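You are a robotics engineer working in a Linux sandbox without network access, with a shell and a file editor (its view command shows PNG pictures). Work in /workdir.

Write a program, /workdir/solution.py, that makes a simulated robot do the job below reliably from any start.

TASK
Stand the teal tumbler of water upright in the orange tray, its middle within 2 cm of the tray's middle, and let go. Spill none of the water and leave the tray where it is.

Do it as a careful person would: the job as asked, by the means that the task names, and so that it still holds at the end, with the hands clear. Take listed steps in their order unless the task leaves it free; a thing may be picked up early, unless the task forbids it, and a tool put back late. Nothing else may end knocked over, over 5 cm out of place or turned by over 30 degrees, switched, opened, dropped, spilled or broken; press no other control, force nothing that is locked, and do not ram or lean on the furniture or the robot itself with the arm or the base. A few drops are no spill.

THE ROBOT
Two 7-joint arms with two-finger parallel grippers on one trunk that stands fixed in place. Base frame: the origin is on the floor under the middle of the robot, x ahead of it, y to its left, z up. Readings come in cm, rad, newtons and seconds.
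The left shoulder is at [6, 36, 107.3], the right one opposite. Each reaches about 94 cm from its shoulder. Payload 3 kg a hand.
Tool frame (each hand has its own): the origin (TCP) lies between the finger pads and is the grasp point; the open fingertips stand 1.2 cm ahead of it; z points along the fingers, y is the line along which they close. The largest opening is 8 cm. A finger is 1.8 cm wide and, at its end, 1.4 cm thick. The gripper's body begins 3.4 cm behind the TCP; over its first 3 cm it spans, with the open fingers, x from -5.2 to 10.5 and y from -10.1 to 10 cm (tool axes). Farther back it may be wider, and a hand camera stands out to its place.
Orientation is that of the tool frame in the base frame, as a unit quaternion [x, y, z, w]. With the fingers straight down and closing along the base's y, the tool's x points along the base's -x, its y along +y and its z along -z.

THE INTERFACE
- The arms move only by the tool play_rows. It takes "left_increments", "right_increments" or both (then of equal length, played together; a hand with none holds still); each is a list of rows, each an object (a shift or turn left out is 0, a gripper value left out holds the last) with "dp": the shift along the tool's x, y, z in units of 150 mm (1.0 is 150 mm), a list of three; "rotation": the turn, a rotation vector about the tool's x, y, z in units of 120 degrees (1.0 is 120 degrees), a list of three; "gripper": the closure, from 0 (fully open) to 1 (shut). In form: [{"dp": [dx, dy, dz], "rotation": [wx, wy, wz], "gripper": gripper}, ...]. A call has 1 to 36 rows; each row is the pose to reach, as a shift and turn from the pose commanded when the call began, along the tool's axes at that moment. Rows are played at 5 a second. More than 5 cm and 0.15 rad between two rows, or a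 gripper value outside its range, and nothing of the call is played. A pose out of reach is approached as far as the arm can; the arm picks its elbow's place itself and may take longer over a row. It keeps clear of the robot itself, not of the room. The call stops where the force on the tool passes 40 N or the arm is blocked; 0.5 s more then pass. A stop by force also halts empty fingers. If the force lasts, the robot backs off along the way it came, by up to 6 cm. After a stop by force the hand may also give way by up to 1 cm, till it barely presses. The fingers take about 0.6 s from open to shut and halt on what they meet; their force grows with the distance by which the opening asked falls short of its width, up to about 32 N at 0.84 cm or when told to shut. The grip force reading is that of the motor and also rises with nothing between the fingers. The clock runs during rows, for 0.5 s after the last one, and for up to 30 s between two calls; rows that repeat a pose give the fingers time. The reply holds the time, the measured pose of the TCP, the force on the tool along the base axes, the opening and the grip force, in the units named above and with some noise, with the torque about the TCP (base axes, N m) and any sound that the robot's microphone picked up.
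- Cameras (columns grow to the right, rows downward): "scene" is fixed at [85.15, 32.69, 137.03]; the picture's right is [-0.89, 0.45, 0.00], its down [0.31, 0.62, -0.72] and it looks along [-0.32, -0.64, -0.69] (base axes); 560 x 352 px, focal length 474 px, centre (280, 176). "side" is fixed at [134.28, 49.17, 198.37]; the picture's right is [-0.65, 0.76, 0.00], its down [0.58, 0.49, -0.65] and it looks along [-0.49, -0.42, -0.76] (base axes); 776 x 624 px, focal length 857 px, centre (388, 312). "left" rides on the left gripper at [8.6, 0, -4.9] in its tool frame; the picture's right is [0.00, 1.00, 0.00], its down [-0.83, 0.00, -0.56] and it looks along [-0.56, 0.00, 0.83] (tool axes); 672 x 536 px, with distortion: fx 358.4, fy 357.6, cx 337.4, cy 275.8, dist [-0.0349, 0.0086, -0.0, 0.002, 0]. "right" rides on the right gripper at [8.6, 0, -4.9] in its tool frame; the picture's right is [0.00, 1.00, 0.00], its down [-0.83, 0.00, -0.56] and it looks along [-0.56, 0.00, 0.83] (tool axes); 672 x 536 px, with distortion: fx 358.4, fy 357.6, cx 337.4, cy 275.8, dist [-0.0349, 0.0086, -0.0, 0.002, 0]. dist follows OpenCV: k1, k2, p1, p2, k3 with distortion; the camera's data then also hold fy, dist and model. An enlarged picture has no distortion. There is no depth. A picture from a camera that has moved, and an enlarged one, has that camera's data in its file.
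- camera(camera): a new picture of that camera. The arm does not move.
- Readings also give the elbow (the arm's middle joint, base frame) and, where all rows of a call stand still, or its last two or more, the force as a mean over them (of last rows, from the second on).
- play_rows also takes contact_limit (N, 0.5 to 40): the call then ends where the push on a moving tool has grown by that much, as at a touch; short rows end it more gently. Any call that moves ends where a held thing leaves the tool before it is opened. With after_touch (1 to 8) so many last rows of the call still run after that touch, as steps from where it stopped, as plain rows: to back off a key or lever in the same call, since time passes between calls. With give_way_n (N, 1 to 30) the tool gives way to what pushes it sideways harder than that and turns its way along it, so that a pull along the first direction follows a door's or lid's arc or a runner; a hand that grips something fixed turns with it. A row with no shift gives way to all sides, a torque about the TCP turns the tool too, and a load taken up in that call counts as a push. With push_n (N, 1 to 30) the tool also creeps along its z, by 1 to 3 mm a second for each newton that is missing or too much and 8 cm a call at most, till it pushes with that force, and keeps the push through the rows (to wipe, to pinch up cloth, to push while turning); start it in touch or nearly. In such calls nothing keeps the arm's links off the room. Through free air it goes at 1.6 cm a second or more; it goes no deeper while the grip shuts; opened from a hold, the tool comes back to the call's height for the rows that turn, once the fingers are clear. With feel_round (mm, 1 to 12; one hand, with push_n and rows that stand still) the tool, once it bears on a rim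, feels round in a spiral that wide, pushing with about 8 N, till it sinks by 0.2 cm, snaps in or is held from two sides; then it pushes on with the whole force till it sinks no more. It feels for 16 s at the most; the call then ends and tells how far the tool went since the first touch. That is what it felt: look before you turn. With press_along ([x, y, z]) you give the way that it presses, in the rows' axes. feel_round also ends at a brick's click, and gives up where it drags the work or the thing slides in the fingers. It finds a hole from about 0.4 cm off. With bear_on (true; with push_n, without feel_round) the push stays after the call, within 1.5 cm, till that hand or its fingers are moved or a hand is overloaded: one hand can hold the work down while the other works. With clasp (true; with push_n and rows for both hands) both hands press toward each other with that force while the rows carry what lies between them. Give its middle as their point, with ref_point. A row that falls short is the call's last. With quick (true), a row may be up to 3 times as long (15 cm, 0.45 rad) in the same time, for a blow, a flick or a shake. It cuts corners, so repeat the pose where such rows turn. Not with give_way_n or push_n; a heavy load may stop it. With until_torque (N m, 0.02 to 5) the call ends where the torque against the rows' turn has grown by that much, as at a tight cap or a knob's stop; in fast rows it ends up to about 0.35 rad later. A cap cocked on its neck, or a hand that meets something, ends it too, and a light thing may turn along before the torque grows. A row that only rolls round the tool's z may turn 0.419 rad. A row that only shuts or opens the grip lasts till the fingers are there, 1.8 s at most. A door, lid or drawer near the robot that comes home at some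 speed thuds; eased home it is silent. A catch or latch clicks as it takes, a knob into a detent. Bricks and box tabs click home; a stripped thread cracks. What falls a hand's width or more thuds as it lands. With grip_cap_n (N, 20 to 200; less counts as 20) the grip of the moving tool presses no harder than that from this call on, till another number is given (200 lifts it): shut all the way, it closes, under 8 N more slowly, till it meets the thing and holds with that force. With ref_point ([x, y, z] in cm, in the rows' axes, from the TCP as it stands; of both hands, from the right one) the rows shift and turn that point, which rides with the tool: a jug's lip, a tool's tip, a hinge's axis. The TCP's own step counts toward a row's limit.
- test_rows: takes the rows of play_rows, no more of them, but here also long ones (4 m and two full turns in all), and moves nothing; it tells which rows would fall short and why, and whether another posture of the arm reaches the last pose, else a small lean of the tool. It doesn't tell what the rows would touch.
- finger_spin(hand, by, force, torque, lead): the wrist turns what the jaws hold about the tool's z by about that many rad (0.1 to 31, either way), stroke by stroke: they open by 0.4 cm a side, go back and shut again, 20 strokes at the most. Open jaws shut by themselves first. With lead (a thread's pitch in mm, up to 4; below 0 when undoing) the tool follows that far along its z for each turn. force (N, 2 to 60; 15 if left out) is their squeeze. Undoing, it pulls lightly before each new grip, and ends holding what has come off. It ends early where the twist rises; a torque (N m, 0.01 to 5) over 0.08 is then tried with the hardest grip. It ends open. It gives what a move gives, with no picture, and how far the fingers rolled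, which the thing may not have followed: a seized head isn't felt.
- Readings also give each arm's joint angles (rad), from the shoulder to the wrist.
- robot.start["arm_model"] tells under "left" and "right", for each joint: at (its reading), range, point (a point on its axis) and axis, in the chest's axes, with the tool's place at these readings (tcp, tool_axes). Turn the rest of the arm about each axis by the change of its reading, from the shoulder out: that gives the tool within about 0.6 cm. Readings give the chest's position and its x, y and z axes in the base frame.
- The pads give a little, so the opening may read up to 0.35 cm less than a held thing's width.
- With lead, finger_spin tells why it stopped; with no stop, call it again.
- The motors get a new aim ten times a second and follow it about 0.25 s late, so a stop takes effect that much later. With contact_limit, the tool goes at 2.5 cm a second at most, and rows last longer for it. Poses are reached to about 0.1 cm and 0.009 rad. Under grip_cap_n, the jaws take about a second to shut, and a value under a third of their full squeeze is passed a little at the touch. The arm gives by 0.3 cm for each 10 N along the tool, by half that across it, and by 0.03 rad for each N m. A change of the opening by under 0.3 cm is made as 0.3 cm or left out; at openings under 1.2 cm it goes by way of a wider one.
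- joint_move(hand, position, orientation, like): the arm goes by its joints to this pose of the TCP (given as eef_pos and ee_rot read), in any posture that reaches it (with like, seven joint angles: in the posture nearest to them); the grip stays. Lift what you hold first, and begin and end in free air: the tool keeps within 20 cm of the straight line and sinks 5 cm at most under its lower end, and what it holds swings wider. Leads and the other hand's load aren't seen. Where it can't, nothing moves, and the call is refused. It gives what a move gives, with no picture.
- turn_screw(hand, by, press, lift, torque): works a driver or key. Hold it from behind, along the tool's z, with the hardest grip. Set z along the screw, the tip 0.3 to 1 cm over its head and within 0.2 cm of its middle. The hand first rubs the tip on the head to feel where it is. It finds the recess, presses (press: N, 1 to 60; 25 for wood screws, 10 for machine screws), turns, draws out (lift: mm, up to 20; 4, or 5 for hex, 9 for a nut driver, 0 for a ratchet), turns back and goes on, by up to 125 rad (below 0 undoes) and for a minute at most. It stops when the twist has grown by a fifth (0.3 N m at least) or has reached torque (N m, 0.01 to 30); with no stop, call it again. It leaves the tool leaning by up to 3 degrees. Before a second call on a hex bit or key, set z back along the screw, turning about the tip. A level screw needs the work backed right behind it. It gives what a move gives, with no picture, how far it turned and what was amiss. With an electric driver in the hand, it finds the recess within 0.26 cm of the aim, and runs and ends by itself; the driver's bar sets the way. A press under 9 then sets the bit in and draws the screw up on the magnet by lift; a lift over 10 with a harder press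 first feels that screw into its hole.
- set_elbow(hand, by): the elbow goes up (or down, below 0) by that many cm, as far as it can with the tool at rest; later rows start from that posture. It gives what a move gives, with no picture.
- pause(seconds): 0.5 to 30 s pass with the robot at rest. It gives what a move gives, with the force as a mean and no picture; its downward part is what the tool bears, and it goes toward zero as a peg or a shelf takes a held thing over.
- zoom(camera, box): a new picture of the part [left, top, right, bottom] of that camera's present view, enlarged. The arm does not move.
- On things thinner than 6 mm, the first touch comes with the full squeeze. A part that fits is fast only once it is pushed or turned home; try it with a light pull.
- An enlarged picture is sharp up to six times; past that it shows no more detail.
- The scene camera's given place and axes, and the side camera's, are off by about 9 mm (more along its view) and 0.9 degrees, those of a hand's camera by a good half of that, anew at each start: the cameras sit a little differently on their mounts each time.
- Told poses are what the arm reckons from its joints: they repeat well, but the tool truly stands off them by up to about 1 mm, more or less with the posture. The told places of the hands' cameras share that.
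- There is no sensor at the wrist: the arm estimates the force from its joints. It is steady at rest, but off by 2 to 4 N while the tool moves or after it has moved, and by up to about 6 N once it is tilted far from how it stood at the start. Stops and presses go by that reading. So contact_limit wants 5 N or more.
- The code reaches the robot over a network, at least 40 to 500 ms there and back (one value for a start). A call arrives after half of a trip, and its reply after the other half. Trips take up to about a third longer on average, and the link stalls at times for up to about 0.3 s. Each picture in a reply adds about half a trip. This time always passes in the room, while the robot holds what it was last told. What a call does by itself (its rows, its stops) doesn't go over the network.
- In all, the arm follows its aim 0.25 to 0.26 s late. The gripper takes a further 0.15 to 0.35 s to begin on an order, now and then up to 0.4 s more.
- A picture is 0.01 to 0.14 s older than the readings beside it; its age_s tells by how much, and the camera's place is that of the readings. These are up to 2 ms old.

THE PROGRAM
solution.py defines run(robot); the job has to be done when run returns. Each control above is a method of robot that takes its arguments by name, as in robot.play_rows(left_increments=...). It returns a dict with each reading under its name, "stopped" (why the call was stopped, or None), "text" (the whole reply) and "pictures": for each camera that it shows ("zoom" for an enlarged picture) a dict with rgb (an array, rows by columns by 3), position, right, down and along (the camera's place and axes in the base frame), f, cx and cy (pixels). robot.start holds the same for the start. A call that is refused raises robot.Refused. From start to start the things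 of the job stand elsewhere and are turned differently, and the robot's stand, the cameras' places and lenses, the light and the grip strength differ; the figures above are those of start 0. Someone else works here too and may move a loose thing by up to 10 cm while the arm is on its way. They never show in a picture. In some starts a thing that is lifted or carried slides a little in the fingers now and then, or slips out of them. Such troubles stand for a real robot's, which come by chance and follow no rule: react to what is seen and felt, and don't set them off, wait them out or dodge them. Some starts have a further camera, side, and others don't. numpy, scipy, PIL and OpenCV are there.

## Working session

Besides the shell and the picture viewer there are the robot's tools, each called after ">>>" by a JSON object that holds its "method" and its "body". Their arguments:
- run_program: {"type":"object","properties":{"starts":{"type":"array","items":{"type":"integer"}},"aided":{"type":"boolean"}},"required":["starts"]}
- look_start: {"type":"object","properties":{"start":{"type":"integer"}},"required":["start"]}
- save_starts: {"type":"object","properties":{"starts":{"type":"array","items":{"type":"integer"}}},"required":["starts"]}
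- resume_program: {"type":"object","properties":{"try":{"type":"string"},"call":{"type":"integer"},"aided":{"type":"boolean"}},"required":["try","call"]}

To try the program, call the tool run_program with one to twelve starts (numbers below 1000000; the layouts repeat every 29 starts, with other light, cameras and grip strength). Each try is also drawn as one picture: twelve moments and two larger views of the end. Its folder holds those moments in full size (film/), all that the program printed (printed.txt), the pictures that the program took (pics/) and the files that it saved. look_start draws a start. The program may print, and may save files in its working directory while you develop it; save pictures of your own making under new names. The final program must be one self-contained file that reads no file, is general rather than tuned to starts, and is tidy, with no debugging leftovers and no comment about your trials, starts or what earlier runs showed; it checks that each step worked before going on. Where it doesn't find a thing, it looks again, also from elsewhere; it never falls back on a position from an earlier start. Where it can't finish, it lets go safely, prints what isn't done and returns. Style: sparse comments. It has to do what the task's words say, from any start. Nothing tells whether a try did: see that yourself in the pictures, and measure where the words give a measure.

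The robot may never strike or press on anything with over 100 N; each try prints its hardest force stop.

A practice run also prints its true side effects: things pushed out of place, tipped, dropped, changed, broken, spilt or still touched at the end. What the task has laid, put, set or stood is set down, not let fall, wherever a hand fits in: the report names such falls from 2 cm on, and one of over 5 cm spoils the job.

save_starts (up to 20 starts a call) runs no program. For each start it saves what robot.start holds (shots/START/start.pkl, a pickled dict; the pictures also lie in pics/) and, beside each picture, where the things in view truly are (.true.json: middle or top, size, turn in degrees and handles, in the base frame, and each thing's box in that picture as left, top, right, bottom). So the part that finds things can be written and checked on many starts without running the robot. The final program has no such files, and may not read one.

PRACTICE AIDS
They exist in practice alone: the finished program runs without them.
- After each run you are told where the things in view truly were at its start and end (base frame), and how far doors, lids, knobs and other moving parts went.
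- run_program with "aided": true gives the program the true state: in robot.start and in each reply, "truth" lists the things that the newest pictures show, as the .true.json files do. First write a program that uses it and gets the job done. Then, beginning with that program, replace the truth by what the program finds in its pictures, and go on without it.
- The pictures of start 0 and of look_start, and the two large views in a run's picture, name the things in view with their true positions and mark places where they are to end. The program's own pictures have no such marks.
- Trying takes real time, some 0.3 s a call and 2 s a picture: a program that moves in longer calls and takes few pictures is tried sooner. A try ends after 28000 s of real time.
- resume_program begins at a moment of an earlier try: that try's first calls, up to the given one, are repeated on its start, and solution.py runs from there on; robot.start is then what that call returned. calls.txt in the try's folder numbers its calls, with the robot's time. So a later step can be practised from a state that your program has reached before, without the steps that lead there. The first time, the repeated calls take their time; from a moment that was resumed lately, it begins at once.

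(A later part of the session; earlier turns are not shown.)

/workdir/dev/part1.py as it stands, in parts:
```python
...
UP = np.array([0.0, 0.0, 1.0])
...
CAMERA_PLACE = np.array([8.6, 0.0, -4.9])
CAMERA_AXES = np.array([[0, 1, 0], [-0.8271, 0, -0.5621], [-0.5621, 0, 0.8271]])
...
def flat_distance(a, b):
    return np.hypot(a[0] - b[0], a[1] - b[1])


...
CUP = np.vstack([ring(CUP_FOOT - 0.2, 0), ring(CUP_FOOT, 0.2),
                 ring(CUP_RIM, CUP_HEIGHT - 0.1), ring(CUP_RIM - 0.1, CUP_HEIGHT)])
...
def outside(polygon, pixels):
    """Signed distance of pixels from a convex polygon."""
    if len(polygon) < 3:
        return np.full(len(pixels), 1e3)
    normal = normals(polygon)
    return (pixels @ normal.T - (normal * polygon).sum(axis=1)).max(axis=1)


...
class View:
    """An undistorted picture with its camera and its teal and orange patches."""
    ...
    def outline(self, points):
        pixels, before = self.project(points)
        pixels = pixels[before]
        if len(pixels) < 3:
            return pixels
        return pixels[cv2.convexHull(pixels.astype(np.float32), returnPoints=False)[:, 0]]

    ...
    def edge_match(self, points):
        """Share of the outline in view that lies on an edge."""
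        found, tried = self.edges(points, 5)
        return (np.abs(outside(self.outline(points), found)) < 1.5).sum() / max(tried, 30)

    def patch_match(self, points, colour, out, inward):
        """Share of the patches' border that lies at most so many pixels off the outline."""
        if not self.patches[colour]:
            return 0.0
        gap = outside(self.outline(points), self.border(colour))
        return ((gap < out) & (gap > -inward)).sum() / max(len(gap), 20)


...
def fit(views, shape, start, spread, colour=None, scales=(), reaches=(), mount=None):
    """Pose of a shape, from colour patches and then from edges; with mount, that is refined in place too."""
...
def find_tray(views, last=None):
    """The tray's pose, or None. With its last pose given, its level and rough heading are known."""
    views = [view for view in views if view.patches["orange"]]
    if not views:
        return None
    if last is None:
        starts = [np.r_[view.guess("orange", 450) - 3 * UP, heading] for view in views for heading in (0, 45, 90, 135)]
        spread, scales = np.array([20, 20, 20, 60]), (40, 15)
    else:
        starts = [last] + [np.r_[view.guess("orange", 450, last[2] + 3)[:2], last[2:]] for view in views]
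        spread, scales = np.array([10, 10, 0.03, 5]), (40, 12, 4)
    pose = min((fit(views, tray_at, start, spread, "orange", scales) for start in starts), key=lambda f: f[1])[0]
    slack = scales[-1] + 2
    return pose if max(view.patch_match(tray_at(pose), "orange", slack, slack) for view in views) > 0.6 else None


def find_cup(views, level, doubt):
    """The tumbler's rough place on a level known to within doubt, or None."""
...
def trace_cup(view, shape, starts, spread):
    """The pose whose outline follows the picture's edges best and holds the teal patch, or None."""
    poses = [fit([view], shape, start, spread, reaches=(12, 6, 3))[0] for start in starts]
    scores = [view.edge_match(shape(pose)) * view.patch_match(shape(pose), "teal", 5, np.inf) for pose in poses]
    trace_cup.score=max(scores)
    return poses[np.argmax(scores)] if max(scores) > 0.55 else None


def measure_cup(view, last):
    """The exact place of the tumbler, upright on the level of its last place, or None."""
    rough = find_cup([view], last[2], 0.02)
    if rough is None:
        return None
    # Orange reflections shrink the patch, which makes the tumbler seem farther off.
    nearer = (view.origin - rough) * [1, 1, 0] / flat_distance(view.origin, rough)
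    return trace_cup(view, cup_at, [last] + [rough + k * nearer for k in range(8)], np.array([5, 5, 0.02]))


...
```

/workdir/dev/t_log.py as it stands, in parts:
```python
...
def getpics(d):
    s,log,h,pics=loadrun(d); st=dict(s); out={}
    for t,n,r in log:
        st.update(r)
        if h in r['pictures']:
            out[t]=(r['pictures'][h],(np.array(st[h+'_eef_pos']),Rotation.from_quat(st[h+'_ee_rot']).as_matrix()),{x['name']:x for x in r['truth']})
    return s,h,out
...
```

View /tmp/a.png

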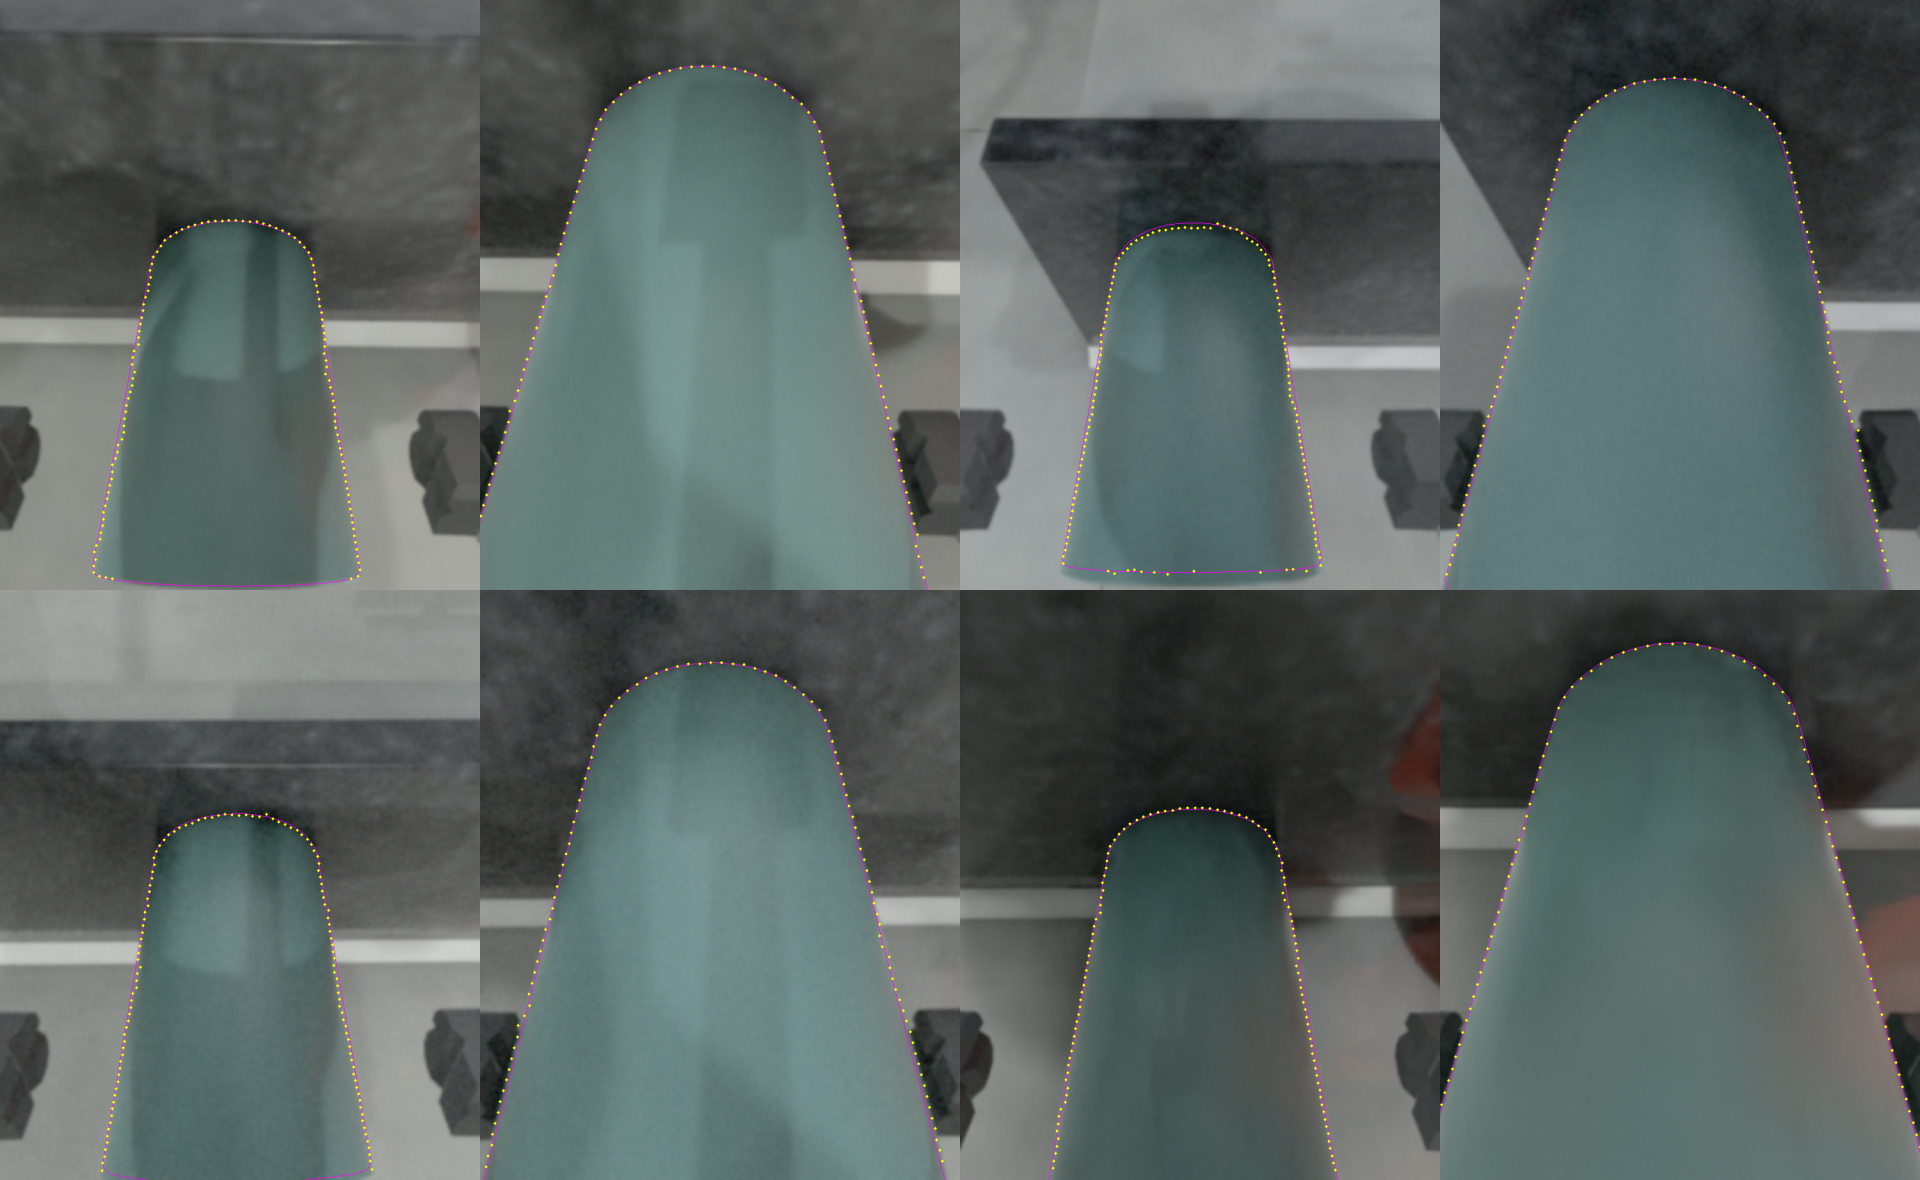

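```bash
cd /workdir && cat > /tmp/s.py <<'EOF'
import sys; sys.path[:0]=['/workdir','/workdir/dev']
from t_log import *
for d in ['9','0','20']:
    s,h,P=getpics('004_start'+d)
    for k,(pic,(p,R),tr) in P.items():
        ax=np.array([pic['right'],pic['down'],pic['along']])
        print(d,k,np.array(pic['position'])-p-R@CAMERA_PLACE,Rotation.from_matrix(ax@(CAMERA_AXES@R.T).T).as_rotvec(degrees=True),pic.get('age_s'))
EOF
python /tmp/s.py
```

```text
9 v0 [ 0.01 -0.09 -0.05] [-0.11  0.01  0.04] 0.097
9 v1 [ 0.03 -0.13 -0.02] [-0.09 -0.11  0.08] 0.104
9 v2 [ 0.02 -0.1  -0.04] [-0.07 -0.09 -0.09] 0.105
9 v3 [-0.02 -0.12 -0.08] [-0.09 -0.12  0.09] 0.089
9 v4 [-0.   -0.11 -0.03] [-0.09 -0.09  0.12] 0.085
9 v5 [-0.03 -0.15 -0.01] [-0.04 -0.04  0.17] 0.103
9 v6 [ 0.05 -0.12 -0.09] [-0.03 -0.07  0.07] 0.111
9 pre [-0.06 -0.1  -0.09] [-0.18 -0.08 -0.05] 0.087
9 near [ 0.04 -0.11 -0.07] [ 0.02 -0.08  0.07] 0.112
9 at [ 0.05 -0.08  0.01] [ 0.1   0.04 -0.17] 0.106
9 grip [ 0.02 -0.09 -0.05] [-0.03 -0.02  0.06] 0.102
9 lift2 [ 0.04 -0.11 -0.07] [-0.02 -0.14  0.02] 0.082
9 carry [ 0.03 -0.11 -0.02] [-0.1  -0.06  0.05] 0.086
9 lower [ 0.04 -0.11 -0.01] [-0.11 -0.09  0.03] 0.092
9 set [ 0.02 -0.17 -0.05] [-0.   -0.18  0.06] 0.101
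9 open [ 0.02 -0.17 -0.04] [-0.   -0.18  0.06] 0.087
9 back [ 0.06 -0.09 -0.07] [ 0.03 -0.04  0.12] 0.107
9 back2 [-0.   -0.12 -0.09] [-0.04 -0.03  0.1 ] 0.103
0 v0 [-0.14 -0.06 -0.06] [0.12 0.09 0.09] 0.019
0 v1 [-0.15 -0.01 -0.09] [ 0.21 -0.07  0.07] 0.027
0 v2 [-0.13 -0.03 -0.06] [-0.01  0.16  0.01] 0.031
0 v3 [-0.13 -0.05 -0.08] [0.11 0.04 0.05] 0.027
0 v4 [-0.12 -0.04 -0.07] [ 0.    0.1  -0.08] 0.046
0 v5 [-0.13 -0.05 -0.09] [0.14 0.01 0.08] 0.039
0 v6 [-0.12 -0.03 -0.1 ] [0.1  0.07 0.03] 0.036
0 pre [-0.11 -0.09 -0.07] [0.07 0.11 0.02] 0.018
0 near [-0.11 -0.03 -0.09] [ 0.15 -0.03  0.01] 0.024
0 at [-0.1  -0.03 -0.06] [ 0.11 -0.   -0.  ] 0.021
0 grip [-0.1  -0.02 -0.07] [0.1  0.13 0.01] 0.023
0 lift2 [-0.08 -0.06 -0.07] [ 0.16  0.07 -0.04] 0.014
0 carry [-0.11 -0.06 -0.04] [0.   0.1  0.05] 0.031
0 lower [-0.13 -0.09 -0.12] [0.16 0.05 0.17] 0.014
0 set [-0.1  -0.05 -0.08] [0.06 0.11 0.04] 0.038
0 open [-0.11 -0.04 -0.04] [0.05 0.05 0.02] 0.019
0 back [-0.13 -0.04 -0.08] [0.1  0.1  0.11] 0.02
0 back2 [-0.11 -0.06 -0.01] [0.16 0.03 0.04] 0.028
20 v0 [ 0.11  0.05 -0.03] [0.01 0.   0.07] 0.024
20 v1 [ 0.09  0.06 -0.09] [ 0.09 -0.07  0.1 ] 0.036
20 v2 [ 0.12  0.04 -0.09] [0.01 0.06 0.01] 0.03
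20 v3 [ 0.11  0.05 -0.06] [0.03 0.08 0.16] 0.047
20 v4 [ 0.15  0.07 -0.05] [-0.02  0.1  -0.  ] 0.049
20 v5 [ 0.09  0.05 -0.05] [-0.01 -0.06  0.08] 0.029
20 v6 [ 0.12  0.02 -0.09] [0.05 0.   0.03] 0.045
20 pre [ 0.1   0.05 -0.08] [-0.03 -0.03  0.  ] 0.021
20 near [ 0.08  0.05 -0.1 ] [ 0.06 -0.09  0.07] 0.045
20 at [ 0.12  0.04 -0.08] [ 0.08  0.04 -0.01] 0.031
20 grip [ 0.12  0.04 -0.04] [-0.08  0.01  0.01] 0.025
20 lift2 [ 0.13  0.1  -0.07] [0.04 0.13 0.03] 0.021
20 carry [ 0.11  0.03 -0.06] [ 0.04 -0.13 -0.  ] 0.019
20 lower [ 0.12  0.03 -0.06] [-0.04  0.06  0.05] 0.044
20 set [ 0.12  0.03 -0.07] [-0.05 -0.    0.  ] 0.032
20 open [ 0.12  0.03 -0.07] [-0.06  0.    0.  ] 0.044
20 back [ 0.12  0.06 -0.05] [-0.05  0.03  0.09] 0.038
20 back2 [ 0.11  0.02 -0.05] [-0.01  0.04  0.04] 0.021
```

```bash
cd /workdir && python - <<'EOF'
s=open('dev/part1.py').read()
s=s.replace('''        return (np.abs(outside(self.outline(points), found)) < 1.5).sum() / max(tried, 30)
''','''        return np.exp(-(outside(self.outline(points), found) / 2.5) ** 2).sum() / max(tried, 30)
''')
s=s.replace('''    scores = [view.edge_match(shape(pose)) * view.patch_match(shape(pose), "teal", 5, np.inf) for pose in poses]
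''','''    scores = [view.edge_match(shape(pose)) * view.patch_match(shape(pose), "teal", 10, np.inf) for pose in poses]
''')
s=s.replace('''    rough = find_cup([view], last[2], 0.02)
    if rough is None:
        return None
    # Orange reflections shrink the patch, which makes the tumbler seem farther off.
    nearer = (view.origin - rough) * [1, 1, 0] / flat_distance(view.origin, rough)
    return trace_cup(view, cup_at, [last] + [rough + k * nearer for k in range(8)], np.array([5, 5, 0.02]))
''','''    starts = [last]
    rough = find_cup([view], last[2], 0.02)
    if rough is not None:
        # Orange reflections shrink the patch, which makes the tumbler seem farther off.
        nearer = (view.origin - rough) * [1, 1, 0] / flat_distance(view.origin, rough)
        starts += [rough + k * nearer for k in range(8)]
    return trace_cup(view, cup_at, starts, np.array([5, 5, 0.02]))
''')
open('dev/part1.py','w').write(s)
EOF
cat > /tmp/s.py <<'EOF'
import sys; sys.path[:0]=['/workdir','/workdir/dev']
from t_log import *
def one(d):
    s,h,P=getpics(os.path.basename(d)); mount=np.zeros(6); o=[d]
    tr=lambda k:np.array(P[k][2]['teal tumbler']['centre'])-5*UP
    views=[View(P[k][0],P[k][1],mount) for k in ['v0','v1','v2','v3']]
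    c2,_=fit(views,cup_at,tr('v0'),np.array([5,5,5.]),'teal',(8,),(8,4,3),mount)
    p0,R0=P['grip'][1]; dep=p0[2]-c2[2]
    for k in ['grip','lift2','carry','lower','set']:
        if k not in P: continue
        p,R=P[k][1]; v=View(P[k][0],P[k][1],mount); t=time.time()
        shape=lambda x:(CUP+[x[0],x[1],-x[2]])@Rotation.from_rotvec(R[:,1]*x[3],degrees=True).as_matrix().T+p
        x=trace_cup(v,shape,[np.r_[0,0,dep+d,0] for d in np.arange(0,2.6,.25)],np.array([.1,.1,1,10.]))
        o.append(f'  held {k} {None if x is None else (x-[0,0,dep,0])} true slide {p[2]-tr(k)[2]-p0[2]+tr("grip")[2]:.2f} {trace_cup.score:.2f} {time.time()-t:.1f}')
    return '\n'.join(o)
from multiprocessing import Pool
for r in Pool(2).map(one,sorted(glob.glob('runs/004_*'))): print(r)
EOF
OMP_NUM_THREADS=1 python /tmp/s.py
```

```text
runs/004_start0
  held grip [ 0.02  0.03 -0.07 -0.33] true slide 0.00 0.94 0.6
  held lift2 [ 0.02  0.02 -0.03  0.13] true slide -0.04 0.93 0.6
  held carry [ 0.16 -0.05  0.27 -1.57] true slide -0.08 0.77 0.9
  held lower [ 0.13 -0.04 -0.04  0.31] true slide -0.01 0.92 0.7
  held set [ 0.11 -0.03 -0.23  1.01] true slide 0.03 0.82 0.7
runs/004_start11
  held grip [-0.09  0.02 -0.11 -0.78] true slide 0.00 0.92 0.6
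  held lift2 [-0.07  0.01  0.04 -1.85] true slide -0.04 0.84 0.8
  held carry [-0.06  0.03 -0.01 -1.94] true slide -0.04 0.79 0.8
  held lower [-0.1   0.03 -0.26 -0.32] true slide -0.05 0.83 0.6
  held set [-0.12  0.02 -0.22 -0.51] true slide -0.01 0.83 0.7
runs/004_start12
  held grip [ 0.08  0.02  0.03 -0.89] true slide 0.00 0.91 0.6
  held lift2 [ 0.06  0.03  0.15 -1.31] true slide -0.01 0.81 0.6
  held carry [ 0.09  0.06  0.05 -0.41] true slide -0.06 0.90 0.6
  held lower [ 0.08  0.06  0.2  -1.82] true slide -0.01 0.78 0.7
  held set [ 0.08  0.05 -0.01 -0.52] true slide 0.01 0.93 0.7
runs/004_start15
  held grip [ 0.15  0.09 -0.09 -0.23] true slide 0.00 0.97 0.6
  held lift2 [ 0.15  0.09 -0.05 -0.31] true slide -0.01 0.95 0.7
  held carry [ 0.18  0.08  0.06 -1.03] true slide -0.02 0.87 0.8
  held lower [ 0.16  0.08 -0.07 -0.5 ] true slide -0.03 0.95 0.6
  held set [ 0.15  0.08 -0.08 -0.37] true slide 0.04 0.95 0.6
runs/004_start2
  held grip [ 0.13  0.03 -0.13 -0.11] true slide 0.00 0.97 0.7
  held lift2 [ 0.13  0.02 -0.21  0.89] true slide 0.02 0.85 0.7
  held carry [ 0.17  0.02 -0.12  0.58] true slide 0.02 0.85 0.6
  held lower [ 0.13  0.04 -0.09 -0.28] true slide -0.05 0.95 0.4
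  held set [ 0.13  0.04 -0.1   0.09] true slide 0.00 0.94 0.7
runs/004_start20
  held grip [-0.05  0.08 -0.32 -0.27] true slide 0.00 0.94 0.7
  held lift2 [-0.02 -0.02  0.83  0.24] true slide 1.19 0.83 0.5
  held carry [-0.06  0.    0.81  0.18] true slide 1.14 0.90 0.6
  held lower [-0.08  0.04  0.79 -0.29] true slide 1.16 0.95 0.6
  held set [-0.09  0.04  0.79 -0.27] true slide 1.16 0.95 0.6
runs/004_start25
  held grip [ 0.07  0.01 -0.05 -0.52] true slide 0.00 0.96 0.7
  held lift2 None true slide 6.24 0.31 0.4
  held carry None true slide 7.93 0.00 0.5
  held lower None true slide 1.39 0.00 0.5
  held set None true slide 0.06 0.00 0.4
runs/004_start9
  held grip [-0.16  0.   -0.19 -0.45] true slide 0.00 0.91 0.6
  held lift2 [-0.11 -0.    0.04 -1.61] true slide 0.00 0.86 0.6
  held carry [-0.15  0.01 -0.22 -0.26] true slide -0.07 0.90 0.6
  held lower [-0.1   0.    0.08 -1.61] true slide -0.03 0.82 0.6
  held set [-0.15  0.01 -0.17 -0.51] true slide -0.01 0.90 0.3
```

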